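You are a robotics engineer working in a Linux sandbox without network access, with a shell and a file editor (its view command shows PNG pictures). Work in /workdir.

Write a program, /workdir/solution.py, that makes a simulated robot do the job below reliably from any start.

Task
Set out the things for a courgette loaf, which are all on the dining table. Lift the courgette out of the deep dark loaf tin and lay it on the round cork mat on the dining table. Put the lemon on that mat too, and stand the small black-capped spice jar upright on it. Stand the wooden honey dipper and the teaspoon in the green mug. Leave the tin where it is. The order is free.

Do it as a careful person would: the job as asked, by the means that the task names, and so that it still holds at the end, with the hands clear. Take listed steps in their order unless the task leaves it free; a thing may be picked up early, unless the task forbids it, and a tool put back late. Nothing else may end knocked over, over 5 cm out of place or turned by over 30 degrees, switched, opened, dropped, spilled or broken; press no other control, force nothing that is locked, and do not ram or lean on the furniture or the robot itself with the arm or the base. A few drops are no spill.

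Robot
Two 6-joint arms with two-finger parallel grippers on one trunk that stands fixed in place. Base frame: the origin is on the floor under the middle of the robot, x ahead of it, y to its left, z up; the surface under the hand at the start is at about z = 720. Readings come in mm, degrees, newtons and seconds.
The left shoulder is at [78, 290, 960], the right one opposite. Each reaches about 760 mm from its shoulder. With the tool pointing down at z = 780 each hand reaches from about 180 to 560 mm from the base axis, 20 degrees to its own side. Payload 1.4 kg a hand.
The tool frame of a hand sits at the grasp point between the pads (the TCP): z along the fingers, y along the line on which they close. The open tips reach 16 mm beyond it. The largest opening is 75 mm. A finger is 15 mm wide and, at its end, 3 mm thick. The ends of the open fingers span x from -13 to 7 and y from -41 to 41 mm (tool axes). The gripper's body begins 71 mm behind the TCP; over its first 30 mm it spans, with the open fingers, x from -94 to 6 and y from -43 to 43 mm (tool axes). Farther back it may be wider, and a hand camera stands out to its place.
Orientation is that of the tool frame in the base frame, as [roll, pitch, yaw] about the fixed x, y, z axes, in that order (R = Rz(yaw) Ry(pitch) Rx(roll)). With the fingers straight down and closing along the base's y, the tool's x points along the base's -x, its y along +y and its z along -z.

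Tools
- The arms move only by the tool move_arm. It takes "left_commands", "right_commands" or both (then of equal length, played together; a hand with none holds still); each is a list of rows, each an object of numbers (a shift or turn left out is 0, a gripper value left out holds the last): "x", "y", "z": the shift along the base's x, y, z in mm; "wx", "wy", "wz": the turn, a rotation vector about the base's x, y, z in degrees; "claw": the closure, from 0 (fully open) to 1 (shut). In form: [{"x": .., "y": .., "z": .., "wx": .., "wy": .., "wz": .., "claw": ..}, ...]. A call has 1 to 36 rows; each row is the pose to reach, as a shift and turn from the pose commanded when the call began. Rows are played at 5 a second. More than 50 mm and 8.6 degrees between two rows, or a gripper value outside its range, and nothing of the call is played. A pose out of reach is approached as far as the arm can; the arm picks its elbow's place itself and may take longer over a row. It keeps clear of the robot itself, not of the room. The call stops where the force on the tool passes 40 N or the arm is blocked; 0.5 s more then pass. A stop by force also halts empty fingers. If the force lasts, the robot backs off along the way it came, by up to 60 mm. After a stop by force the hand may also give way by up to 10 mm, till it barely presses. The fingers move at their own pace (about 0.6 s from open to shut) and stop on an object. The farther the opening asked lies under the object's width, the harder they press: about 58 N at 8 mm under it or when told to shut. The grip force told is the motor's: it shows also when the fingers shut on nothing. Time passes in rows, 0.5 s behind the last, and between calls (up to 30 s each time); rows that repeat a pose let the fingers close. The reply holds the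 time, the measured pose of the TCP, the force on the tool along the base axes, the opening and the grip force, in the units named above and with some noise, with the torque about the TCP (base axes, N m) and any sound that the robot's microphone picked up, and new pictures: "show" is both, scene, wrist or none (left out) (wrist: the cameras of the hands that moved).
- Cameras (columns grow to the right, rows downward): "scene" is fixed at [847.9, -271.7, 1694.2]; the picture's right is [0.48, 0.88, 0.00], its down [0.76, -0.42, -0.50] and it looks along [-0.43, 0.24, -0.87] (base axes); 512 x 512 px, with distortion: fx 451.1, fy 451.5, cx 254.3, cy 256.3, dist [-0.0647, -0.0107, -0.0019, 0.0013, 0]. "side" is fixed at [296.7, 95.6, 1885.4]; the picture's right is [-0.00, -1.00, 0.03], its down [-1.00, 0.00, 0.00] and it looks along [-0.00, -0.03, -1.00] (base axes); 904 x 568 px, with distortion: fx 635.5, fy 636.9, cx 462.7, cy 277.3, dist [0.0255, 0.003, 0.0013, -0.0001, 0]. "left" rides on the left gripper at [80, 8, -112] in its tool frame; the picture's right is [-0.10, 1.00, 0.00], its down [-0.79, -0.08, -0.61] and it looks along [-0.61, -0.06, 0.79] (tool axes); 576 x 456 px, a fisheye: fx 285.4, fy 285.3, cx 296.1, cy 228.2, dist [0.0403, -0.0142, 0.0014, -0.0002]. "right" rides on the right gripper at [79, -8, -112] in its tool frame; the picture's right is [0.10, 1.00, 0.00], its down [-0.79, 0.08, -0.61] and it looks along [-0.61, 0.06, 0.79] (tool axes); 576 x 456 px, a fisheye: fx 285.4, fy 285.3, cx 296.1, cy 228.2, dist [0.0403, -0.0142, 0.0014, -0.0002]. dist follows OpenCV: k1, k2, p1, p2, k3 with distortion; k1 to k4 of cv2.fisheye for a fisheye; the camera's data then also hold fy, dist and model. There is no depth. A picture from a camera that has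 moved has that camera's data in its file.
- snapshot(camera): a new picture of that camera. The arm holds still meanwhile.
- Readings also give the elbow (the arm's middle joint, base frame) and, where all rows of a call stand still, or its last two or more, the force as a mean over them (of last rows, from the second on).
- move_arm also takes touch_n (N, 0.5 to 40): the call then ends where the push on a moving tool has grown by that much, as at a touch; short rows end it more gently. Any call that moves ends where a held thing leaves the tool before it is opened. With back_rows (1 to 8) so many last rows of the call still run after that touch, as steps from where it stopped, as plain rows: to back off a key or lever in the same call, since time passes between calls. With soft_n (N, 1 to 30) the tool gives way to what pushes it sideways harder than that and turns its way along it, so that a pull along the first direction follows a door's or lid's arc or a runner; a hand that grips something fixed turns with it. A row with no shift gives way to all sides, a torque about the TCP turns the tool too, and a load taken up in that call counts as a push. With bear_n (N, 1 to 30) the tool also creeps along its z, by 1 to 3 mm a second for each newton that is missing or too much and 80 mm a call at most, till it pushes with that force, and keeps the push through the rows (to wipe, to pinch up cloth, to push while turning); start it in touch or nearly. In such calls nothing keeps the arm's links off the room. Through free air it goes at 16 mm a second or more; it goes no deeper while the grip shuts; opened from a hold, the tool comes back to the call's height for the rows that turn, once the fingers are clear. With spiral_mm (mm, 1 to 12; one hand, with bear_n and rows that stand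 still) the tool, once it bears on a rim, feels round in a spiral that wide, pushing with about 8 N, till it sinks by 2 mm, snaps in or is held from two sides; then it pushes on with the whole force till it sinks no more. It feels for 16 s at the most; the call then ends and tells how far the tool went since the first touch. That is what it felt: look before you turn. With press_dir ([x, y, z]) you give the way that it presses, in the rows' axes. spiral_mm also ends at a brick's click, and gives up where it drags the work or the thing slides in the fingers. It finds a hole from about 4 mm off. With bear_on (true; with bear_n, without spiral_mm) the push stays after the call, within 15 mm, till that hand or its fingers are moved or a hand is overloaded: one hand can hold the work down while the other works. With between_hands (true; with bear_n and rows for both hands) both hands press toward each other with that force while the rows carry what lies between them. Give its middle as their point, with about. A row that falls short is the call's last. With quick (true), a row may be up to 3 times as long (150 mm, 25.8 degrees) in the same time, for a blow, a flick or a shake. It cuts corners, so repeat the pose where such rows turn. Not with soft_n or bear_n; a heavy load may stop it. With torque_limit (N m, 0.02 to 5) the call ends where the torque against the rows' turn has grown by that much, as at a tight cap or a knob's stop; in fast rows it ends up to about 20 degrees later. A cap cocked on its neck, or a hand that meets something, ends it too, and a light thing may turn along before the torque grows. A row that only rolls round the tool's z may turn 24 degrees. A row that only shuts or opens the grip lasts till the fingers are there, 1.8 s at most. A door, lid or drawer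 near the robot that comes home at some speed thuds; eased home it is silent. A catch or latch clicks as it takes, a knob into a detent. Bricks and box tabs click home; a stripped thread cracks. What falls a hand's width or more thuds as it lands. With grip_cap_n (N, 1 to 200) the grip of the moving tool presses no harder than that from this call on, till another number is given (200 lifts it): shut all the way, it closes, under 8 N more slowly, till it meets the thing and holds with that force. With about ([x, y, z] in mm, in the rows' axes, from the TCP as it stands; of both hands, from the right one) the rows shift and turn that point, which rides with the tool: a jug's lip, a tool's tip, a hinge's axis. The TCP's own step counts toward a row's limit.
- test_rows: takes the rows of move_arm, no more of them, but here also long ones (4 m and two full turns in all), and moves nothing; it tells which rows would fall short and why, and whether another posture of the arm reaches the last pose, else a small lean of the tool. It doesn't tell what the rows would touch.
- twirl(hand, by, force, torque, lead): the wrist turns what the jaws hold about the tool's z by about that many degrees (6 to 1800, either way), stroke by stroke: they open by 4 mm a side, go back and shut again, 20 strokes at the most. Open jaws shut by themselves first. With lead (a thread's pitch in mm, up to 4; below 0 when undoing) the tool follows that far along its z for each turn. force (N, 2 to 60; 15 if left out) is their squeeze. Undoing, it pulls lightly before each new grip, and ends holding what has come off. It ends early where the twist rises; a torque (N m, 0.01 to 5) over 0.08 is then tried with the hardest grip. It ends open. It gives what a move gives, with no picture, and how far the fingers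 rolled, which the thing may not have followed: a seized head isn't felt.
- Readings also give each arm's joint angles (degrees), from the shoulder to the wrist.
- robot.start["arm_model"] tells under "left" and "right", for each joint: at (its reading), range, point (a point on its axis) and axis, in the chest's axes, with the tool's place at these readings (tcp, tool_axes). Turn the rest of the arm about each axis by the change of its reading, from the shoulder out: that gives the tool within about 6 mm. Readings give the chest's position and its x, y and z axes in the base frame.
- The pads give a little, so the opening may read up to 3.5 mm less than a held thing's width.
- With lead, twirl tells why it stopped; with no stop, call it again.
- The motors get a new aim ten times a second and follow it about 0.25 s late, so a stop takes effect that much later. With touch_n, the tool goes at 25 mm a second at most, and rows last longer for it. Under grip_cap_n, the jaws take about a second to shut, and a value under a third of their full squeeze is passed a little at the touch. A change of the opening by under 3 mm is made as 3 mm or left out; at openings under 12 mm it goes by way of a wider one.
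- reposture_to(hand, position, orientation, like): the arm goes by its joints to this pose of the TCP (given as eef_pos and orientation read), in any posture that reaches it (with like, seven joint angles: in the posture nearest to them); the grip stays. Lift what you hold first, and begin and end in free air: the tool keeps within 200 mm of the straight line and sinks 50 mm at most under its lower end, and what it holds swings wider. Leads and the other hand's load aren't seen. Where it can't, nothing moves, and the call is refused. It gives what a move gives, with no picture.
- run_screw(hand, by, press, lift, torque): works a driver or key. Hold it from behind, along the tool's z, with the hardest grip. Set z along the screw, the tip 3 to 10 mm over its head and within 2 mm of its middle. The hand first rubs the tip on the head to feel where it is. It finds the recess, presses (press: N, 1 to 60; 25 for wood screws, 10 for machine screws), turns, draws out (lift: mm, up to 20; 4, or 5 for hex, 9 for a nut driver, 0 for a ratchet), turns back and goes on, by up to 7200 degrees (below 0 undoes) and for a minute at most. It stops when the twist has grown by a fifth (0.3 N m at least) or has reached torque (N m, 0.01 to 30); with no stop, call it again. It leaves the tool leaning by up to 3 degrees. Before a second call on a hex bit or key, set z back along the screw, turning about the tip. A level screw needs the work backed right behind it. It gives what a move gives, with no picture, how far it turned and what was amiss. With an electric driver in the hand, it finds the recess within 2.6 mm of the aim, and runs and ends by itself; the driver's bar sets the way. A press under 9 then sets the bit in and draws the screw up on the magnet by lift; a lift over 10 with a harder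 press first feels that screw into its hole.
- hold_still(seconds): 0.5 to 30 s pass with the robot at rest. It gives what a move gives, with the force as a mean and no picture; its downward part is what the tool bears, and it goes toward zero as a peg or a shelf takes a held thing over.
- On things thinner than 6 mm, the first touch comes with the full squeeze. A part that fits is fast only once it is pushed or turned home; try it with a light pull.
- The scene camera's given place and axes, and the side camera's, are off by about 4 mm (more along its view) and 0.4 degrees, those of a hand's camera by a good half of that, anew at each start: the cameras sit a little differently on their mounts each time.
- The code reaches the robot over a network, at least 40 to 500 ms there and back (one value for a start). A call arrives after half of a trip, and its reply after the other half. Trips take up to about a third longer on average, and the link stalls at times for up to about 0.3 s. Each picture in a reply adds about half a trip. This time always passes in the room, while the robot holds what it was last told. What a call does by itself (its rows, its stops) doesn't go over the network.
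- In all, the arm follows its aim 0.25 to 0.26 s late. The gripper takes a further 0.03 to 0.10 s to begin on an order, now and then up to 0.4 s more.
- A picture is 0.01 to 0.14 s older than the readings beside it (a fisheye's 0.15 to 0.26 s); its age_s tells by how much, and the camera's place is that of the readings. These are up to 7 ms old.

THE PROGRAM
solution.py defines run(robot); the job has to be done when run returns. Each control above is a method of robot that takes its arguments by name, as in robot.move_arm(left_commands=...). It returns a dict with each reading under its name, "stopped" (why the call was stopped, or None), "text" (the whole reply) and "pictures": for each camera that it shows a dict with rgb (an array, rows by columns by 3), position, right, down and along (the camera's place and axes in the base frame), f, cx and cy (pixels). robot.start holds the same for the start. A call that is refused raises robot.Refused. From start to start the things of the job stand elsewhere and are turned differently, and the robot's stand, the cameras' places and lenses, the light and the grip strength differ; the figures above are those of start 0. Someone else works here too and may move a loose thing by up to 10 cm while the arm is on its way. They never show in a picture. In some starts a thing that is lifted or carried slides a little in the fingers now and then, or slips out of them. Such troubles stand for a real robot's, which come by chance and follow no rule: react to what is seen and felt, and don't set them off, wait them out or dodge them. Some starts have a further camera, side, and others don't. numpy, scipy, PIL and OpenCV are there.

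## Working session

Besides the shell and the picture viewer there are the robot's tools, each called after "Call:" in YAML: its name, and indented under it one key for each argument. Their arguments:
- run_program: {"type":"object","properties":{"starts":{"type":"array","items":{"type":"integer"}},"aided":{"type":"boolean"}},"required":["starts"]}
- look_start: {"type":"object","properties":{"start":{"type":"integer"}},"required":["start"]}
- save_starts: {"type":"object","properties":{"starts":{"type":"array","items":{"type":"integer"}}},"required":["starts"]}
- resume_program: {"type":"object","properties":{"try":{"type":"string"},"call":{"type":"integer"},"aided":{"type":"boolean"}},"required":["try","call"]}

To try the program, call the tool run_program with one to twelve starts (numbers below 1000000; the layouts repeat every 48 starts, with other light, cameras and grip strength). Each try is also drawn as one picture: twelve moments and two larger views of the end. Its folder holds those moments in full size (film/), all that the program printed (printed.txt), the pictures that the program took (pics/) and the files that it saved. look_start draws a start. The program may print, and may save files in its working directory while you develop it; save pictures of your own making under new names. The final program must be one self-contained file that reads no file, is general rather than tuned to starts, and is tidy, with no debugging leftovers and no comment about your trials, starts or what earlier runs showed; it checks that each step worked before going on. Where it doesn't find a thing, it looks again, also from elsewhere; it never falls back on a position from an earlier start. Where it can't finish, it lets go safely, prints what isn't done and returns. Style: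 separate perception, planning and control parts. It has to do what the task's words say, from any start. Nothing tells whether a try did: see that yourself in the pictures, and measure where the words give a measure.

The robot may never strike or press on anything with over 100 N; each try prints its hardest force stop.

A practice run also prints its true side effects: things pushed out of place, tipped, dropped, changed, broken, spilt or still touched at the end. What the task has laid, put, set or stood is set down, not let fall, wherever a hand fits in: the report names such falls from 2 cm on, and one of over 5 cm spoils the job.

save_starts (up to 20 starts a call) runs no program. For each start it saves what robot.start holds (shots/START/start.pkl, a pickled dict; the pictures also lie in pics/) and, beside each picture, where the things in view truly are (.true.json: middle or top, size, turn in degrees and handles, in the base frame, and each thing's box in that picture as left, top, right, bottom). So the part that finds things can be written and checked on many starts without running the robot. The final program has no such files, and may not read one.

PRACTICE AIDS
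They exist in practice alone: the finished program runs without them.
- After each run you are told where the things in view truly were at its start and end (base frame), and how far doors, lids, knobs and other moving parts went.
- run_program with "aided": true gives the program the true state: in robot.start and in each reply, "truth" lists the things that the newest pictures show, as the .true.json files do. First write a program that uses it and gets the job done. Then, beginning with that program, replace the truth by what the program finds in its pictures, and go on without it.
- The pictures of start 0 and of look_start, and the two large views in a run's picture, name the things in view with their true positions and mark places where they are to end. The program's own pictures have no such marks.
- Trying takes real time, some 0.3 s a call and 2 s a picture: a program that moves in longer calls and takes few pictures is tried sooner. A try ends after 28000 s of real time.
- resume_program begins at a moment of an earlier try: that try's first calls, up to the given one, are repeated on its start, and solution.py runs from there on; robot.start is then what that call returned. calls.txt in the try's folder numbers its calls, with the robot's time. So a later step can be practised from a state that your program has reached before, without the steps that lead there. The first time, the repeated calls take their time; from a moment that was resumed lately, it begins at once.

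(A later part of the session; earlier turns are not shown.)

```bash
cd /workdir; ls -la . dev dev/parts runs
```

```text
.:
total 36
drwxr-xr-x  7 agent agent 4096 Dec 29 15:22 .
drwxr-xr-x 22 root  root  4096 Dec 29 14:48 ..
drwxr-xr-x  3 agent agent 4096 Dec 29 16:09 dev
drwxr-xr-x  2 agent agent 4096 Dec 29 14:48 pics
drwxr-xr-x  8 agent agent 4096 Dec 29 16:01 runs
drwxr-xr-x 62 agent agent 4096 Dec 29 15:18 shots
-rw-r--r--  1 agent agent 6161 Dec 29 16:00 solution.py
drwxr-xr-x  3 agent agent 4096 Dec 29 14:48 start0

dev:
total 16560
drwxr-xr-x 3 agent agent    4096 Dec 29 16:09 .
drwxr-xr-x 7 agent agent    4096 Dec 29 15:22 ..
-rw-r--r-- 1 agent agent 3752166 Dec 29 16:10 a.png
-rw-r--r-- 1 agent agent   48610 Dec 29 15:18 all.txt
-rw-r--r-- 1 agent agent     316 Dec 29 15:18 common.py
-rw-r--r-- 1 agent agent    3859 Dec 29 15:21 geo.py
-rw-r--r-- 1 agent agent 3473363 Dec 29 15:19 m_scene0.png
-rw-r--r-- 1 agent agent 3551903 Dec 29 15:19 m_scene1.png
-rw-r--r-- 1 agent agent 2535929 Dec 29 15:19 m_side0.png
-rw-r--r-- 1 agent agent 2621941 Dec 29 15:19 m_side1.png
-rw-r--r-- 1 agent agent     743 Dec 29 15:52 mont.py
-rw-r--r-- 1 agent agent    2763 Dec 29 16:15 o1.txt
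-rw-r--r-- 1 agent agent    2796 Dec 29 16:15 o2.txt
drwxr-xr-x 2 agent agent    4096 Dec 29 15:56 parts
-rw-r--r-- 1 agent agent    1170 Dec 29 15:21 probe1.py
-rw-r--r-- 1 agent agent    1552 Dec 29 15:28 probe2.py
-rw-r--r-- 1 agent agent     869 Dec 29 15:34 probe3.py
-rw-r--r-- 1 agent agent     634 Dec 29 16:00 probe4.py
-rw-r--r-- 1 agent agent    1668 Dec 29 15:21 probe_lib.py
-rw-r--r-- 1 agent agent    8211 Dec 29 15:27 reg.py
-rw-r--r-- 1 agent agent  120925 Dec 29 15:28 reg_004_start1.pkl
-rw-r--r-- 1 agent agent   79622 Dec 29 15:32 reg_005_start1.pkl
-rw-r--r-- 1 agent agent   43565 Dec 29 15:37 reg_006_start10.pkl
-rw-r--r-- 1 agent agent  192178 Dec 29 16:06 reg_007_start1.pkl
-rw-r--r-- 1 agent agent  192229 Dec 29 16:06 reg_007_start10.pkl
-rw-r--r-- 1 agent agent  192146 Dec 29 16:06 reg_007_start3.pkl
-rw-r--r-- 1 agent agent     683 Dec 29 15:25 t1.py
-rw-r--r-- 1 agent agent     586 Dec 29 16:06 t10.py
-rw-r--r-- 1 agent agent    2457 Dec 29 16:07 t11.py
-rw-r--r-- 1 agent agent     463 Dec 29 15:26 t2.py
-rw-r--r-- 1 agent agent    1558 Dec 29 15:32 t3.py
-rw-r--r-- 1 agent agent    2508 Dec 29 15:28 t4.py
-rw-r--r-- 1 agent agent    1219 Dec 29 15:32 t5.py
-rw-r--r-- 1 agent agent    1807 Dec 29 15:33 t6.py
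-rw-r--r-- 1 agent agent     369 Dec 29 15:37 t7.py
-rw-r--r-- 1 agent agent    2100 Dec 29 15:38 t8.py
-rw-r--r-- 1 agent agent     617 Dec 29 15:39 t9.py
-rw-r--r-- 1 agent agent    1109 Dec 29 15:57 tb.py
-rw-r--r-- 1 agent agent     840 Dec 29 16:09 tb2.py
-rw-r--r-- 1 agent agent    1871 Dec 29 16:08 tc.py
-rw-r--r-- 1 agent agent    2259 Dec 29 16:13 tp.py

dev/parts:
total 76
drwxr-xr-x 2 agent agent  4096 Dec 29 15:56 .
drwxr-xr-x 3 agent agent  4096 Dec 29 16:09 ..
-rw-r--r-- 1 agent agent 17793 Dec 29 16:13 p0_geometry.py
-rw-r--r-- 1 agent agent 17240 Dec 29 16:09 p1a_calibration.py
-rw-r--r-- 1 agent agent  1589 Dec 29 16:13 p1b_masks.py
-rw-r--r-- 1 agent agent 21433 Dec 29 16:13 p2_planning.py

runs:
total 32
drwxr-xr-x 8 agent agent 4096 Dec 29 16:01 .
drwxr-xr-x 7 agent agent 4096 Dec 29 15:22 ..
drwxr-xr-x 4 agent agent 4096 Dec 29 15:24 004_start1
drwxr-xr-x 4 agent agent 4096 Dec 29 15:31 005_start1
drwxr-xr-x 4 agent agent 4096 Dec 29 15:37 006_start10
drwxr-xr-x 4 agent agent 4096 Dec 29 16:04 007_start1
drwxr-xr-x 4 agent agent 4096 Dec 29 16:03 007_start10
drwxr-xr-x 4 agent agent 4096 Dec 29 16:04 007_start3
```

```bash
cd /workdir/dev/parts; cat p0_geometry.py
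```

```text
"""Set out the things for a courgette loaf.

The file has five parts: geometry (rotations, cameras, the arm, the shapes of
the things), perception (where the hands and the things truly are), planning
(grasps, places and paths), control (driving an arm) and the job itself.
Lengths are in mm, angles in degrees, all in the robot's base frame.
"""
import copy
from dataclasses import dataclass, replace

import cv2
import numpy as np
from scipy.spatial.transform import Rotation

# ----------------------------------------------------------------------------
# Geometry
# ----------------------------------------------------------------------------

X, Y, Z = np.eye(3)
TABLE_Z = 720.0
MAT_Z = 726.0
MAT_RADIUS = 180.0


def dot(a, b):
    return np.einsum("...i,...i", a, b)


def length(v):
    return np.sqrt(dot(v, v))


def unit(v):
    v = np.asarray(v, float)
    return v / np.maximum(length(v), 1e-9)[..., None]


def rotation(vector):
    """Rotation matrices of rotation vectors."""
    vector = np.asarray(vector, float)
    matrices = Rotation.from_rotvec(vector.reshape(-1, 3), degrees=True).as_matrix()
    return matrices.reshape(vector.shape[:-1] + (3, 3))


def turn(axis, angle):
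    return rotation(axis * np.asarray(angle, float)[..., None])


def rotation_vector(matrix):
    return Rotation.from_matrix(matrix).as_rotvec(degrees=True)


def apply(matrix, v):
    return (matrix @ np.asarray(v, float)[..., None])[..., 0]


def transposed(matrix):
    return np.swapaxes(matrix, -1, -2)


def heading(angle):
    angle = np.radians(angle)
    return np.stack([np.cos(angle), np.sin(angle), np.zeros_like(angle)], -1)


def azimuth(v):
    return np.degrees(np.arctan2(v[..., 1], v[..., 0]))


def angle_between(a, b):
    return np.degrees(np.arccos(np.clip(dot(unit(a), unit(b)), -1, 1)))


def grid(*values):
    """Every combination of the values, as one flat array for each argument."""
    return [g.ravel() for g in np.meshgrid(*[np.asarray(v, float) for v in values], indexing="ij")]


def circle(centre, radius, z, count):
    """Points of a level circle and their outward normals."""
    normals = heading(np.arange(count) * 360.0 / count)
    return np.array([centre[0], centre[1], z]) + radius * normals, normals


@dataclass
class Pose:
    """A position and an orientation, or arrays of them."""
    p: np.ndarray
    R: np.ndarray

    def __getitem__(self, index):
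        return Pose(self.p[index], self.R[index])

    def __mul__(self, other):
        return Pose(self.p + apply(self.R, other.p), self.R @ other.R)

    def inverse(self):
        return Pose(-apply(transposed(self.R), self.p), transposed(self.R))

    def shifted(self, shift):
        p = self.p + shift
        return Pose(p, np.broadcast_to(self.R, p.shape + (3,)))

    def nudged(self, change):
        """Shifted and turned a little (three values each), along its own axes."""
        return self * Pose(change[:3], rotation(change[3:]))

    def place(self, points):
        """Points given in this frame, in the base frame."""
        return self.p[..., None, :] + points @ transposed(self.R)

    def towards(self, other, parts):
        """Poses on the straight way to another pose."""
        parts = np.asarray(parts, float)[:, None]
        swing = rotation_vector(other.R @ self.R.T)
        return Pose(self.p + parts * (other.p - self.p), rotation(parts * swing) @ self.R)


class Camera:
    """A picture with its lens and its pose."""

    def __init__(self, picture):
        self.rgb = np.asarray(picture["rgb"])
        axes = np.array([picture["right"], picture["down"], picture["along"]], float).T
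        self.pose = Pose(np.array(picture["position"], float), Rotation.from_matrix(axes).as_matrix())
        self.focal = np.array([picture["f"], picture.get("fy", picture["f"])], float)
        self.middle = np.array([picture["cx"], picture["cy"]], float)
        self.dist = np.append(np.array(picture.get("dist", []), float), np.zeros(5))[:5]
        self.fisheye = picture.get("model") == "fisheye"

    def at(self, pose):
        moved = copy.copy(self)
        moved.pose = pose
        return moved

    def _fisheye_gain(self, angle):
        k, a = self.dist, angle * angle
        return 1 + a * (k[0] + a * (k[1] + a * (k[2] + a * k[3])))

    def _distorted(self, x, y):
        k1, k2, p1, p2, k3 = self.dist
        r = np.minimum(x * x + y * y, 1.5)
        gain = 1 + r * (k1 + r * (k2 + r * k3))
        return np.stack([x * gain + 2 * p1 * x * y + p2 * (r + 2 * x * x),
                         y * gain + 2 * p2 * x * y + p1 * (r + 2 * y * y)], -1)

    def project(self, points):
        local = (points - self.pose.p) @ self.pose.R
        if self.fisheye:
            radius = length(local[..., :2]) + 1e-9
            angle = np.arctan2(radius, local[..., 2])
            flat = local[..., :2] * (angle * self._fisheye_gain(np.minimum(angle, 1.6)) / radius)[..., None]
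        else:
            depth = np.maximum(local[..., 2], 1.0)
            flat = self._distorted(local[..., 0] / depth, local[..., 1] / depth)
        return flat * self.focal + self.middle

    def rays(self, pixels):
        flat = (np.asarray(pixels, float) - self.middle) / self.focal
        if self.fisheye:
            radius = angle = length(flat) + 1e-9
            for _ in range(4):
                angle = radius / self._fisheye_gain(angle)
            local = np.concatenate([flat * (np.sin(angle) / radius)[..., None], np.cos(angle)[..., None]], -1)
        else:
            ideal = flat
            for _ in range(6):
                ideal = ideal + flat - self._distorted(ideal[..., 0], ideal[..., 1])
            local = unit(np.concatenate([ideal, np.ones_like(ideal[..., :1])], -1))
        return local @ self.pose.R.T

    def on_plane(self, pixels, z):
        """Where the pixels' rays meet a level plane; far away if they miss it."""
        rays = self.rays(pixels)
        return self.pose.p + rays * ((z - self.pose.p[2]) / np.minimum(rays[..., 2], -1e-3))[..., None]

    def shows(self, pixels, border=3):
        height, width = self.rgb.shape[:2]
        inside = ((pixels >= border) & (pixels <= np.array([width, height]) - 1 - border)).all(-1)
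        if self.fisheye:
            inside &= length((pixels - self.middle) / self.focal) < 1.06
        return inside

    def pixels(self):
        height, width = self.rgb.shape[:2]
        return np.stack(np.meshgrid(np.arange(width), np.arange(height)), -1).astype(float)


# The arm. Its joints are azimuth, shoulder, elbow, wrist pitch, wrist yaw and
# roll, counted alike on both sides; at zero it points straight up.
SIDE = {"left": 1, "right": -1}
SHOULDER_OFFSET = 20.0
UPPER_ARM = 264.0
FOREARM = np.array([-60.0, 0.0, 245.0])
WRIST_LINK = 74.0
WRIST_TO_TCP = np.array([44.0, 0.0, 166.3])
JOINT_LOW = np.array([-145.0, -85.0, 27.0, -87.0, -75.0, -117.0])
JOINT_HIGH = np.array([145.0, 115.0, 165.0, 87.0, 75.0, 117.0])
FULL_OPENING = 75.0


def joints_from_reading(side, reply):
    angles, mirror = reply[f"{side}_joint angles"], -SIDE[side]
    return np.array([mirror * angles[0], angles[1], angles[3], angles[4],
                     mirror * (angles[5] - 90), mirror * angles[6]])


class Linkage:
    """An arm's links on its base, which may be a little off its nominal place."""

    def __init__(self, side, base_error=np.zeros(6)):
        self.side = side
        self.base = Pose(np.array([60.0, 300.0 * SIDE[side], 960.0]), np.eye(3)).nudged(base_error)

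    def frames(self, q):
        """The elbow, the frame behind the wrist's pitch joint, and the tool."""
        frame = self.base.R @ turn(Z, q[..., 0])
        shoulder = self.base.p + SHOULDER_OFFSET * frame[..., 0]
        elbow = shoulder + UPPER_ARM * (frame @ turn(Y, q[..., 1]))[..., 2]
        wrist = Pose(elbow + frame @ turn(Y, q[..., 1] + q[..., 2]) @ FOREARM, frame @ turn(Y, q[..., 1:4].sum(-1)))
        axes = wrist.R @ turn(X, q[..., 4]) @ turn(Z, q[..., 5])
        return elbow, wrist, Pose(wrist.p + WRIST_LINK * wrist.R[..., 2] + axes @ WRIST_TO_TCP, axes)

    def tool(self, q):
        return self.frames(q)[2]

    def joints(self, tool):
        """Inverse kinematics with the elbow up; NaN where the pose is out of reach."""
        tool = self.base.inverse() * tool
        centre = tool.p - tool.R @ WRIST_TO_TCP
        swing = np.arctan2(centre[..., 1], centre[..., 0])
        outward = heading(np.degrees(swing))
        fingers = tool.R[..., 2]
        pitch = np.arctan2(dot(fingers, outward), fingers[..., 2]) % (2 * np.pi)
        yaw = np.arcsin(np.clip(-dot(fingers, np.cross(Z, outward)), -1, 1))
        yaw_axis = outward * np.cos(pitch)[..., None] - Z * np.sin(pitch)[..., None]
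        roll = np.arctan2(-dot(yaw_axis, tool.R[..., 1]), dot(yaw_axis, tool.R[..., 0]))
        out = length(centre[..., :2]) - SHOULDER_OFFSET - WRIST_LINK * np.sin(pitch)
        up = centre[..., 2] - WRIST_LINK * np.cos(pitch)
        forearm = length(FOREARM)
        cosine = (out ** 2 + up ** 2 - UPPER_ARM ** 2 - forearm ** 2) / (2 * UPPER_ARM * forearm)
        bend = np.arccos(np.where(np.abs(cosine) <= 1, cosine, np.nan))
        shoulder = np.arctan2(out, up) - np.arctan2(forearm * np.sin(bend), UPPER_ARM + forearm * np.cos(bend))
        elbow = bend - np.arctan2(FOREARM[0], FOREARM[2])
        return np.degrees(np.stack([swing, shoulder, elbow, pitch - shoulder - elbow, yaw, roll], -1))

    def torques(self, q, load):
        """Roughly what each joint bears, in N m, with a load in kg."""
        elbow, wrist, tool = self.frames(q + np.vstack([np.zeros(6), np.eye(6)]))
        hand = tool.p + tool.R @ np.array([-40.0, 0.0, -110.0])
        moment = (1.2 * elbow + wrist.p + 1.1 * hand + load * tool.p)[:, 2]
        return (moment[1:] - moment[0]) * 9.81e-3 / np.radians(1)

    def balls(self, q):
        """Centres and radii of balls that cover the hand's body, the wrist and the forearm."""
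        elbow, wrist, tool = self.frames(q)
        body = body_balls(self.side)
        motors = np.array([[-45, 0, WRIST_LINK, 40], [-72, 0, WRIST_LINK, 40], [0, 0, 35, 42], [0, 0, 0, 52]])
        forearm = elbow[..., None, :] + np.array([[0.3], [0.55], [0.8]]) * (wrist.p - elbow)[..., None, :]
        centres = np.concatenate([tool.place(body[:, :3]), wrist.place(motors[:, :3]), forearm], -2)
        return centres, np.concatenate([body[:, 3], motors[:, 3], [55.0] * 3])


NOMINAL = {side: Linkage(side) for side in SIDE}

# A finger, from its tip back: z, the least and greatest x, and its thickness.
FINGER_SECTIONS = np.array([[16, -6, 4, 2.5], [0, -20, 6, 4], [-12, -29, 6, 6], [-30, -43, 6, 13],
                            [-42, -52, 6, 19], [-53, -94, 6, 23], [-68, -94, 6, 23]], float)


def finger_corners(opening, sign):
    """The corners of one finger's sections, in the tool frame."""
    return np.array([[(x, sign * (opening / 2 + y), z) for x in (back, front) for y in (0, thickness)]
                     for z, back, front, thickness in FINGER_SECTIONS])


def _finger_cover():
    """Balls (x, y, z, radius) that cover one finger of a shut hand."""
    balls = []
    for z in (14, 7, 0, -9, -18, -28, -40):
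        back, front, thickness = (np.interp(-z, -FINGER_SECTIONS[:, 0], FINGER_SECTIONS[:, k]) for k in (1, 2, 3))
        radius = max(thickness / 2, 1.5)
        balls += [(x, thickness / 2, z, radius) for x in np.linspace(back + radius, front - radius, 2 if z > -9 else 3)]
    return np.array(balls + [(x, 11.5, -61, 12.5) for x in (-4, -24, -44, -64, -84)])


FINGER_COVER = _finger_cover()


def finger_balls(opening):
    """Centres in the tool frame and radii of balls that cover both fingers."""
    one = FINGER_COVER[:, :3] + np.asarray(opening, float)[..., None, None] / 2 * Y
    return np.concatenate([one, one * [1, -1, 1]], -2), np.tile(FINGER_COVER[:, 3], 2)


def body_balls(side):
    """Balls that cover the rest of the hand and its camera."""
    balls = [(x, y, -83, 17) for x in (-8, -32, -56, -80) for y in (-29, 0, 29)]
    balls += [(-44, 0, z, 34) for z in (-112, -139, -166)]
    balls += [(x, 8 * SIDE[side], -120, radius) for x, radius in ((5, 10), (30, 10), (55, 10), (84, 19))]
    return np.array(balls, float)


# The things, as outlines turned about their axis: (place along it, radius).
OUTLINES = {name: np.array(outline, float) for name, outline in {
    "courgette": [(-104, 12), (-98, 20), (-70, 23), (0, 22), (55, 19.5), (78, 14.5), (91, 8), (104, 5.5)],
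    "lemon": [(-41, 3), (-35, 13), (-25, 22.5), (-12, 27.7), (0, 29), (12, 27.7), (25, 22.5), (35, 13), (41, 3)],
    "orange": [(-35, 8), (-29, 22), (-17, 33.5), (0, 38), (17, 33.5), (29, 22), (35, 8)],
    "jar": [(-42.5, 21), (9, 22), (23, 16), (25.5, 18.5), (42.5, 18.5)],
    "dipper": [(-70, 2.5), (-64, 4.4), (22, 3.8), (35, 8), (39, 11.5), (57, 11.5), (66, 8), (70, 2.5)],
    "spoon": [(-70, 3), (-64, 4.4), (20, 2.3), (28, 3), (35, 10.5), (47, 14.5), (60, 11), (70, 3)],
    "mug": [(-44, 36), (-38, 37.5), (44, 38)],
    "mat": [(-3, MAT_RADIUS), (3, MAT_RADIUS)],
}.items()}
UTENSILS = ("spoon", "dipper")
TIN_RIM = np.array([125.0, 65.0, 35.0])
TIN_BOTTOM = TABLE_Z + 4
TIN_FLOOR = np.array([100.0, 42.0])
TIN_FLARE = np.array([15.0, 13.0])
MUG_INNER_RADIUS = 34.5
MUG_FLOOR = TABLE_Z + 6
MUG_RIM = TABLE_Z + 88
MUG_HANDLE = np.array([[28, 48, 9], [24, 64, 9], [10, 71, 9], [-6, 71, 9], [-22, 62, 9]], float)
BEAM_CENTRE = np.array([46.5, 0.0, 828.5])
BEAM_HALF = np.array([120.0, 431.0, 30.0])


@dataclass
class Thing:
    """A thing's middle, its axis and a direction across it: that of the mug's
    handle, or of the width of the spoon's bowl or of the tin."""
    name: str
    centre: np.ndarray
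    axis: np.ndarray
    across: np.ndarray

    @classmethod
    def at(cls, name, frame):
        return cls(name, frame.p, frame.R[:, 0], frame.R[:, 1])

    @property
    def outline(self):
        return OUTLINES[self.name]

    @property
    def upright(self):
        return self.axis[2] > 0.9

    @property
    def size(self):
        """The radius of a ball round it."""
        return {"tin": length(TIN_RIM), "mug": 88.0}.get(self.name) or length(self.outline).max()

    def radius_at(self, along):
        return np.interp(along, *self.outline.T)

    def frame(self):
        return Pose(self.centre, np.stack([self.axis, self.across, np.cross(self.axis, self.across)], -1))

    def moved(self, pose):
        """This thing, given in the pose's frame, in the base frame."""
        return Thing.at(self.name, pose * self.frame())

    def ends(self):
        return self.centre + np.outer(self.outline[[0, -1], 0], self.axis)

    def balls(self):
        """Balls (place along the axis, radius) that fill the thing."""
        end = self.outline[-1, 0]
        along = np.linspace(-end, end, 15)[1:-1]
        return along, np.minimum(self.radius_at(along), end - np.abs(along) + 2)

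    def lowest(self):
        along, radius = self.outline.T
        if self.name == "spoon":
            radius = radius * 0.45
        return (self.centre[2] + along * self.axis[2] - radius * length(self.axis[:2])).min()

    def highest(self):
        if self.name == "tin":
            return self.centre[2] + TIN_RIM[2]
        along, radius = self.outline.T
        return (self.centre[2] + along * self.axis[2] + radius * length(self.axis[:2])).max()

    def resting(self, z):
        return replace(self, centre=self.centre + Z * (z - self.lowest()))

    def distance(self, points):
        """How far the points are outside the thing."""
        if self.name == "tin":
            local = np.abs((points - self.centre) @ self.frame().R)
            height = points[..., 2] - TIN_BOTTOM
            hollow = (TIN_FLOOR + TIN_FLARE * (height / 66)[..., None] - local[..., :2]).min(-1)
            return np.maximum(box_distance(local - TIN_RIM), np.minimum(hollow, height))
        along = (points - self.centre) @ self.axis
        across = np.sqrt(np.maximum(dot(points - self.centre, points - self.centre) - along ** 2, 0))
        radial = across - self.radius_at(along)
        if self.name == "mug":
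            radial = np.maximum(radial, MUG_INNER_RADIUS - across)
        distance = box_distance(np.stack([radial, np.abs(along) - self.outline[-1, 0]], -1))
        if self.name == "mug":
            for up, out, radius in MUG_HANDLE:
                distance = np.minimum(distance, length(points - self.centre - up * Z - out * self.across) - radius)
        return distance


@dataclass
class Capsule:
    """A rounded rod."""
    first: np.ndarray
    last: np.ndarray
    radius: float

    def distance(self, points):
        way = self.last - self.first
        part = np.clip((points - self.first) @ way / (way @ way), 0, 1)
        return length(points - self.first - part[..., None] * way) - self.radius


def box_distance(excess):
    return length(np.maximum(excess, 0)) + np.minimum(excess.max(-1), 0)


def behind_beam(eye, points):
    """Whether the beam that carries the arms stands between the eye and the points."""
    way = points - eye + 1e-9
    first, second = ((BEAM_CENTRE + sign * (BEAM_HALF - 1) - eye) / way for sign in (-1, 1))
    enters, leaves = np.minimum(first, second).max(-1), np.maximum(first, second).min(-1)
    return (enters < leaves) & (enters < 1) & (leaves > 0)


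def lying(name, xy, direction, z=TABLE_Z):
    """A thing at rest on its side; the dipper's thick head lifts that end."""
    axis = unit(heading(direction) + (0.068 if name == "dipper" else 0.0) * Z)
    thing = Thing(name, np.array([xy[0], xy[1], z + TIN_RIM[2]]), axis, heading(direction + 90))
    return thing if name == "tin" else thing.resting(z)


def standing(name, xy, direction=0.0, z=TABLE_Z):
    return Thing(name, np.array([xy[0], xy[1], z]), Z, heading(direction)).resting(z)
```

```bash
cd /workdir/dev/parts; cat p1a_calibration.py p1b_masks.py
```

```text
# ----------------------------------------------------------------------------
# Perception: where the cameras and the hands truly are
# ----------------------------------------------------------------------------

TABLE_RADIUS = 567.0
PATCH = 16


def blur(image, sigma):
    return cv2.GaussianBlur(image, (0, 0), sigma)


def grown(mask, pixels):
    """The mask widened, or narrowed if pixels is negative."""
    kernel = np.ones((2 * abs(pixels) + 1,) * 2, np.uint8)
    return (cv2.dilate if pixels > 0 else cv2.erode)(mask.astype(np.uint8), kernel) > 0


def sample(image, pixels):
    flat = np.asarray(pixels, np.float32).reshape(-1, pixels.shape[-2], 2)
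    if not flat.size:
        return np.zeros(pixels.shape[:-1], np.float32)
    return cv2.remap(np.asarray(image, np.float32), flat, None, cv2.INTER_LINEAR).reshape(pixels.shape[:-1])


def masked_blur(image, mask, sigma):
    weight = mask.astype(np.float32)
    return blur(image * weight, sigma) / (blur(weight, sigma) + 1e-4)


def log_grey(rgb):
    return np.log(rgb.astype(np.float32).mean(-1) + 5)


def log_colours(rgb, sigma):
    """Brightness, red against green and blue against green, as logarithms."""
    logs = np.log(blur(rgb.astype(np.float32), sigma) + 5)
    return np.stack([logs.mean(-1), logs[..., 0] - logs[..., 1], logs[..., 2] - logs[..., 1]], -1)


def bare_marble(rgb, table):
    """Those of the table's pixels that show nothing but its top, and their colour."""
    colours = log_colours(rgb, 1.0)
    if table.sum() < 200:
        return np.zeros_like(table), np.array([4.8, 0.0, 0.03])
    light = colours[..., 0]
    white = np.median(colours[table & (light >= np.median(light[table]))], 0)
    smooth = np.abs(blur(light, 0.7) - blur(light, 2.0)) < 0.035
    bare = table & smooth & (length(colours[..., 1:] - white[1:]) < 0.09) & (light > white[0] - 0.9)
    return grown(grown(bare, -3), 2), white


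def texture(grey, mask, sigma):
    """The fine pattern within the mask, brought to an even contrast."""
    pattern = (masked_blur(grey, mask, sigma) - masked_blur(grey, mask, 7)) * mask
    return pattern / np.sqrt(blur(pattern * pattern, 10) + 0.006 ** 2)


def find_disc(camera, inside, radius, z):
    """The centre of the level disc that covers a mask best, refined on the picture's edges."""
    x, y = np.meshgrid(np.arange(-400.0, 1800, 8), np.arange(-1200.0, 1200, 8))
    pixels = camera.project(np.stack([x, y, np.full_like(x, z)], -1))
    votes = (2 * sample(inside, pixels) - 1) * camera.shows(pixels)
    span = 8 * np.arange(-(radius // 8) - 6, radius // 8 + 7)
    away = np.hypot(*np.meshgrid(span, span))
    kernel = np.where(away < radius, 1.0, np.where(away < radius + 45, -1.5, 0.0))
    best = cv2.filter2D(votes, -1, kernel, borderType=cv2.BORDER_CONSTANT).argmax()
    centres = np.column_stack(grid(x.flat[best] + np.arange(-24, 25, 2), y.flat[best] + np.arange(-24, 25, 2), [0]))
    rim, normals = circle((0, 0), radius, z, 150)
    inner, outer = (camera.project(centres[:, None] + rim + side * normals) for side in (-4, 4))
    grey = blur(log_grey(camera.rgb), 1.5)
    step = np.abs(sample(grey, inner) - sample(grey, outer)) * camera.shows(inner) * camera.shows(outer)
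    return centres[np.minimum(step, 0.25).sum(-1).argmax(), :2]


def find_mat_and_table(camera):
    """The middle of the round patch of cork, and that of the round top on which it lies."""
    colours = log_colours(camera.rgb, 2.0)
    warmth = colours[..., 1] - colours[..., 2]
    warmth = warmth - np.percentile(warmth, 15)
    mat = find_disc(camera, (warmth > 0.22) & (warmth < 0.7), MAT_RADIUS - 3, MAT_Z)
    from_mat = length(camera.on_plane(camera.pixels(), MAT_Z)[..., :2] - mat)
    white = bare_marble(camera.rgb, (from_mat > MAT_RADIUS + 10) & (from_mat < MAT_RADIUS + 50))[1]
    marble = (length(colours[..., 1:] - white[1:]) < 0.055) & (colours[..., 0] > white[0] - 0.5)
    return mat, find_disc(camera, marble | (from_mat < MAT_RADIUS + 10), TABLE_RADIUS, TABLE_Z)


class Calibration:
    """A Kalman filter for the errors of the arms' readings and of the cameras' places.

    The scene camera's picture serves as a map of the table top. Each picture
    of a hand's camera is matched to that map, by the pattern of the marble and
    the cork and by the rims of the table and the mat."""

    ARM_SPREADS = {"offset": [1.0, 1.2, 1.5, 3.5, 2.5, 2.5], "gain": [0.3] * 6,
                   "sag": [0.01, 0.1, 0.2, 0.6, 0.5, 0.4], "wander": [0.1, 0.1, 0.12, 0.25, 0.25, 0.3],
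                   "base": [11, 9, 8, 0.5, 1.1, 0.2], "mount": [2.0, 2.0, 2.4, 0.22, 0.22, 0.22]}
    USUAL_JOINTS = np.array([0.0, 20.0, 100.0, 30.0, 0.0, 0.0])

    def __init__(self):
        spreads = {"scene": [4, 4, 6, 0.4, 0.4, 0.4], "table": [8, 8, 8], "mat": [6, 6]}
        spreads.update({(side, part): spread for side in SIDE for part, spread in self.ARM_SPREADS.items()})
        ends = np.cumsum([len(spread) for spread in spreads.values()])
        self.slots = {key: np.arange(end - len(spread), end) for (key, spread), end in zip(spreads.items(), ends)}
        self.state = np.zeros(ends[-1])
        self.covariance = np.diag(np.concatenate(list(spreads.values())) ** 2)
        self.load = dict.fromkeys(SIDE, 0.0)
        self.last_joints = dict.fromkeys(SIDE, self.USUAL_JOINTS)
        self.map = None

    def part(self, key, state=None):
        return (self.state if state is None else state)[self.slots[key]]

    def _likeness(self, side, q):
        return np.exp(-(length(q - self.last_joints[side]) / 40) ** 2)

    def _error_terms(self, side, q):
        return {"offset": 1.0, "gain": (q - self.USUAL_JOINTS) / 50, "wander": self._likeness(side, q),
                "sag": NOMINAL[side].torques(q, self.load[side])}

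    def joint_error(self, side, q):
        """What has to be added to the joints' readings."""
        return sum(term * self.part((side, name)) for name, term in self._error_terms(side, q).items())

    def linkage(self, side, state=None):
        return Linkage(side, self.part((side, "base"), state))

    def scene_camera(self, camera, state=None):
        return camera.at(camera.pose.nudged(self.part("scene", state)))

    def hand_camera(self, side, camera, q, state=None, terms=None):
        terms = terms or self._error_terms(side, q)
        error = sum(term * self.part((side, name), state) for name, term in terms.items())
        return camera.at(self.linkage(side, state).tool(q + error) * self.mounted(side, camera, q, state).pose)

    def mounted(self, side, camera, q, state=None):
        """A hand's camera in the frame of its tool."""
        given = NOMINAL[side].tool(q).inverse() * camera.pose
        return camera.at(given.nudged(self.part((side, "mount"), state)))

    def edge_room(self, xy):
        table = self.part("table")
        return table[2] - length(xy - table[:2])

    def ground(self, camera, state=None):
        """For each pixel, the point of the table or the mat behind it, and masks of these two."""
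        pixels = camera.pixels()
        rays = camera.rays(pixels)
        step = rays / np.minimum(rays[..., 2:], -1e-3)
        points, cork = (camera.pose.p + step * (z - camera.pose.p[2]) for z in (TABLE_Z, MAT_Z))
        from_mat = length(cork[..., :2] - self.part("mat", state))
        seen = camera.shows(pixels) & (rays[..., 2] < -0.25) & ~behind_beam(camera.pose.p, points)
        mat = seen & (from_mat < MAT_RADIUS - 20)
        table = seen & (from_mat > MAT_RADIUS + 8) & (self.edge_room(points[..., :2]) > 10)
        points[mat] = cork[mat]
        return points, table, mat

    def take_map(self, camera, hidden):
        """Finds the table and the mat in the scene camera's picture and keeps it as the map."""
        mat, table = find_mat_and_table(camera)
        self.state[self.slots["table"]] = [*table, TABLE_RADIUS]
        self.state[self.slots["mat"]] = mat
        self._filter(lambda state: self.scene_camera(camera, state), hidden, ["scene"])
        _, table, mat = self.ground(self.scene_camera(camera))
        self.map = camera, log_grey(camera.rgb), (bare_marble(camera.rgb, table & ~hidden)[0] | mat) & ~hidden

    def register(self, side, camera, q, hidden):
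        """Learns from a picture of a hand's camera. Tells whether it matched the map."""
        wander, kept = self.slots[side, "wander"], 0.9 * self._likeness(side, q)
        self.state[wander] *= kept
        self.covariance[wander] *= kept
        self.covariance[:, wander] *= kept
        self.covariance[wander, wander] += (1 - kept ** 2) * np.square(self.ARM_SPREADS["wander"])
        self.last_joints[side] = q
        terms = self._error_terms(side, q)
        return self._filter(lambda state: self.hand_camera(side, camera, q, state, terms), hidden,
                            ["scene"] + [(side, part) for part in self.ARM_SPREADS])

    def _rims(self, state, eye):
        """Points on the rims of the table and the mat and on the beam's front edges, with their normals."""
        table = self.part("table", state)
        beam = BEAM_CENTRE + BEAM_HALF * np.column_stack(grid([1], np.linspace(-0.95, 0.95, 30), [-1, 1]))
        mat, outward = circle(self.part("mat", state), MAT_RADIUS, MAT_Z, 60)
        mat[:, 2] -= 3 + 3 * np.tanh(dot(eye - mat, outward) / 30)
        rims = circle(table, table[2], TABLE_Z, 240), (mat, outward), (beam, np.tile(X, (len(beam), 1)))
        return np.vstack([rim[0] for rim in rims]), np.vstack([rim[1] for rim in rims])

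    def _rim_cues(self, camera, state, hidden, reach):
        """Which points of the rims are in view, their normals in the picture, and
        how strong an edge lies at each step along these."""
        points, outward = self._rims(state, camera.pose.p)
        pixels = camera.project(points)
        tangents = unit(camera.project(points + np.cross(Z, outward)) - pixels)
        covered = (sample(grown(hidden, 3), pixels) > 0) | behind_beam(camera.pose.p, points)
        shown = np.flatnonzero(camera.shows(pixels, 6) & ~covered)
        normals = tangents[shown, ::-1] * [1, -1]
        grey = blur(camera.rgb.astype(np.float32).mean(-1), 0.8 + reach / 30)
        profile = sample(grey, pixels[shown, None] + np.arange(-reach - 1, reach + 2)[:, None] * normals[:, None])
        return shown, normals, np.abs(profile[:, 2:] - profile[:, :-2]) / (profile.mean(-1, keepdims=True) + 5)

    def _patch_cues(self, camera, state, hidden, reach):
        """Patches of the map (pixel and height), the directions in which each has a
        pattern, and how well it matches the picture at each shift."""
        patches, firmness, scores = [], [], []
        if self.map is not None:
            map_camera, map_grey, map_mask = self.map
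            points, table, mat = self.ground(camera, state)
            source = self.scene_camera(map_camera, state).project(points)
            known = (sample(map_mask, source) > 0.99) & (table | mat)
            bare, white = bare_marble(camera.rgb, grown(table | mat, reach) & ~hidden)
            warmth = (log_colours(camera.rgb, 1.5) - white) @ np.array([0, 1, -1])
            bare |= grown((warmth > 0.15) & (warmth < 0.6) & grown(mat, reach) & ~hidden, -4)
            margin = PATCH + reach
            expected = np.pad(texture(sample(map_grey, source), known, 1.0), PATCH)
            seen = np.pad(texture(log_grey(camera.rgb), bare, 1.5), margin)
            for row, column in 8 + 20 * np.argwhere((known & ~hidden)[8::20, 8::20]):
                patch = expected[row:row + 2 * PATCH + 1, column:column + 2 * PATCH + 1]
                if (patch * patch).mean() > 0.2:
                    window = seen[row:row + 2 * margin + 1, column:column + 2 * margin + 1]
                    scores.append(cv2.matchTemplate(window, patch, cv2.TM_CCORR) / patch.size)
                    slopes = np.reshape(np.gradient(patch)[::-1], (2, -1))
                    tensor = slopes @ slopes.T
                    firmness.append(np.linalg.cholesky(2 * tensor / np.trace(tensor) + 1e-6 * np.eye(2)).T)
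                    patches.append([*source[row, column], points[row, column, 2]])
        return (np.reshape(patches, (-1, 3)), np.reshape(firmness, (-1, 2, 2)),
                np.reshape(scores, (-1, 2 * reach + 1, 2 * reach + 1)))

    def _pixel_slopes(self, camera_for, state, slots, rims, patches):
        """How the rim points and the patches move in the picture with each value of the state."""
        def pixels(state):
            camera = camera_for(state)
            points = self._rims(state, camera.pose.p)[0][rims]
            if len(patches):
                on_table = self.scene_camera(self.map[0], state).on_plane(patches[:, :2], patches[:, 2])
                points = np.vstack([points, on_table])
            return camera.project(points)

        middle = pixels(state)
        slopes = np.zeros(middle.shape + state.shape)
        for slot in slots:
            slopes[..., slot] = (pixels(state + 0.01 * (np.arange(len(state)) == slot)) - middle) / 0.01
        return slopes[:len(rims)], slopes[len(rims):]

    def _modes(self, slopes):
        """The six likely changes of the state that move the picture most."""
        root = np.linalg.cholesky(self.covariance)
        return root @ np.linalg.svd(slopes.reshape(-1, len(root)) @ root, full_matrices=False)[2][:6].T

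    def _search(self, rim_slopes, edges, patch_slopes, scores, reach):
        """The change of the state under which most cues agree, by guided random sampling."""
        modes = self._modes(np.vstack([rim_slopes, patch_slopes.reshape(-1, len(self.state))]))
        edges = 0.4 * np.minimum(edges / 0.08, 1)
        random, mean, covariance = np.random.default_rng(0), np.zeros(6), 1.3 * np.eye(6)
        for count in [5000] + [1200] * 7:
            draws = random.multivariate_normal(mean, covariance, count)
            along, shifts = (np.clip(np.rint(slopes @ modes @ draws.T).astype(int) + reach, 0, 2 * reach)
                             for slopes in (rim_slopes, patch_slopes))
            value = (np.take_along_axis(edges, along, 1).sum(0) - 0.3 * dot(draws, draws)
                     + scores[np.arange(len(scores))[:, None], shifts[:, 1], shifts[:, 0]].sum(0))
            best = draws[np.argsort(-value)[:60]]
            mean, covariance = best[:15].mean(0), 1.5 * np.cov(best.T)
        return modes @ best[0]

    def _filter(self, camera_for, hidden, parts):
        slots = np.concatenate([self.slots[key] for key in parts + ["table", "mat"]])
        state, information = self.state, np.linalg.inv(self.covariance)
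        rims = self._rim_cues(camera_for(state), state, hidden, 1)[0]
        slopes = self._pixel_slopes(camera_for, state, slots, rims, np.zeros((0, 3)))[0]
        spread = np.sqrt(dot(slopes @ self.covariance, slopes).sum(-1))
        first = int(np.clip(2.5 * np.median(spread), 5, 48)) if len(rims) else 8
        for reach in [first, 6, 4] if first > 8 else [first, 4]:
            camera = camera_for(state)
            rims, normals, edges = self._rim_cues(camera, state, hidden, reach)
            patches, firmness, scores = self._patch_cues(camera, state, hidden, reach)
            if len(rims) + 2 * len(patches) < 20:
                return False
            rim_slopes, patch_slopes = self._pixel_slopes(camera_for, state, slots, rims, patches)
            rim_slopes = np.einsum("ni,nik->nk", normals, rim_slopes)
            if reach > 8:
                state = state + self._search(rim_slopes, edges, patch_slopes, scores, reach)
                continue
            rim_shifts, rim_found = peaks(edges, 0.05)
            patch_shifts, patch_found = peaks(scores, 0.15)
            slopes = np.vstack([rim_slopes[rim_found], *(firmness @ patch_slopes)[patch_found]])
            shifts = np.append(rim_shifts[rim_found], apply(firmness, patch_shifts[:, ::-1])[patch_found])
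            shifts, misses = shifts + slopes @ (state - self.state), shifts
            for scale in (3.0, 2.0, 1.2, 1.0, 1.0):
                weighted = slopes.T / (1 + (misses / scale) ** 2) / 2.0 ** 2
                covariance = np.linalg.inv(information + weighted @ slopes)
                change = covariance @ weighted @ shifts
                misses = shifts - slopes @ change
            state = self.state + change
        agreeing = (np.abs(misses) < 1.2).sum()
        if agreeing < max(0.45 * (len(rims) + 2 * len(patches)), 50 if first > 12 else 15):
            return False
        self.state, self.covariance = state, (covariance + covariance.T) / 2
        return True


def peaks(scores, least):
    """For each row or square of scores, where its peak lies from its middle, and whether it has one."""
    count, shape = len(scores), np.array(scores.shape[1:])
    best = np.column_stack(np.unravel_index(scores.reshape(count, shape.prod()).argmax(1), shape))
    inner = np.clip(best, 1, shape - 2)

    def at(places):
        return scores[(np.arange(count), *places.T)]

    fine = [(at(inner - step) - at(inner + step)) / (2 * (at(inner - step) + at(inner + step)) - 4 * at(inner) - 1e-9)
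            for step in np.eye(len(shape), dtype=int)]
    return inner + np.column_stack(fine) - shape // 2, (best == inner).all(1) & (at(best) > least)


def fill(mask, pixels, value=1):
    """Fills the convex hull of the pixels."""
    corners = np.rint(np.clip(pixels, -2000, 2000) * 16).astype(np.int32).reshape(-1, 2)
    cv2.fillConvexPoly(mask, cv2.convexHull(corners), value, cv2.LINE_8, 4)


def hand_mask(mounted, opening):
    """What its own hand hides from a camera, given in the tool's frame."""
    mask = np.zeros(mounted.rgb.shape[:2], np.uint8)
    for sign in (-1, 1):
        sections = mounted.project(finger_corners(opening, sign))
        for pair in zip(sections, sections[1:]):
            fill(mask, np.array(pair))
    mask[int(mounted.project(np.array([6.0, 0.0, -56.0]))[1]):] = 1
    return grown(mask, 4)


def arms_mask(camera, arms):
    """What the arms (linkage, joints and opening) hide from a camera."""
    mask = np.zeros(camera.rgb.shape[:2], np.uint8)
    for linkage, q, opening in arms:
        elbow, wrist, tool = linkage.frames(q)
        centres, radii = linkage.balls(q)
        links = np.vstack([np.linspace(linkage.base.p, elbow, 6), np.linspace(elbow, wrist.p, 6)])
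        centres, radii = np.vstack([centres, links]), np.append(radii, [55.0] * len(links))
        sizes = camera.focal[0] * radii / np.maximum((centres - camera.pose.p) @ camera.pose.R[:, 2], 60)
        for pixel, size in zip(np.clip(camera.project(centres), -2000, 2000), sizes):
            cv2.circle(mask, (round(pixel[0]), round(pixel[1])), int(size) + 2, 1, -1)
        for sign in (-1, 1):
            fill(mask, camera.project(tool.place(finger_corners(opening, sign).reshape(-1, 3))))
    return grown(mask, 1)
```

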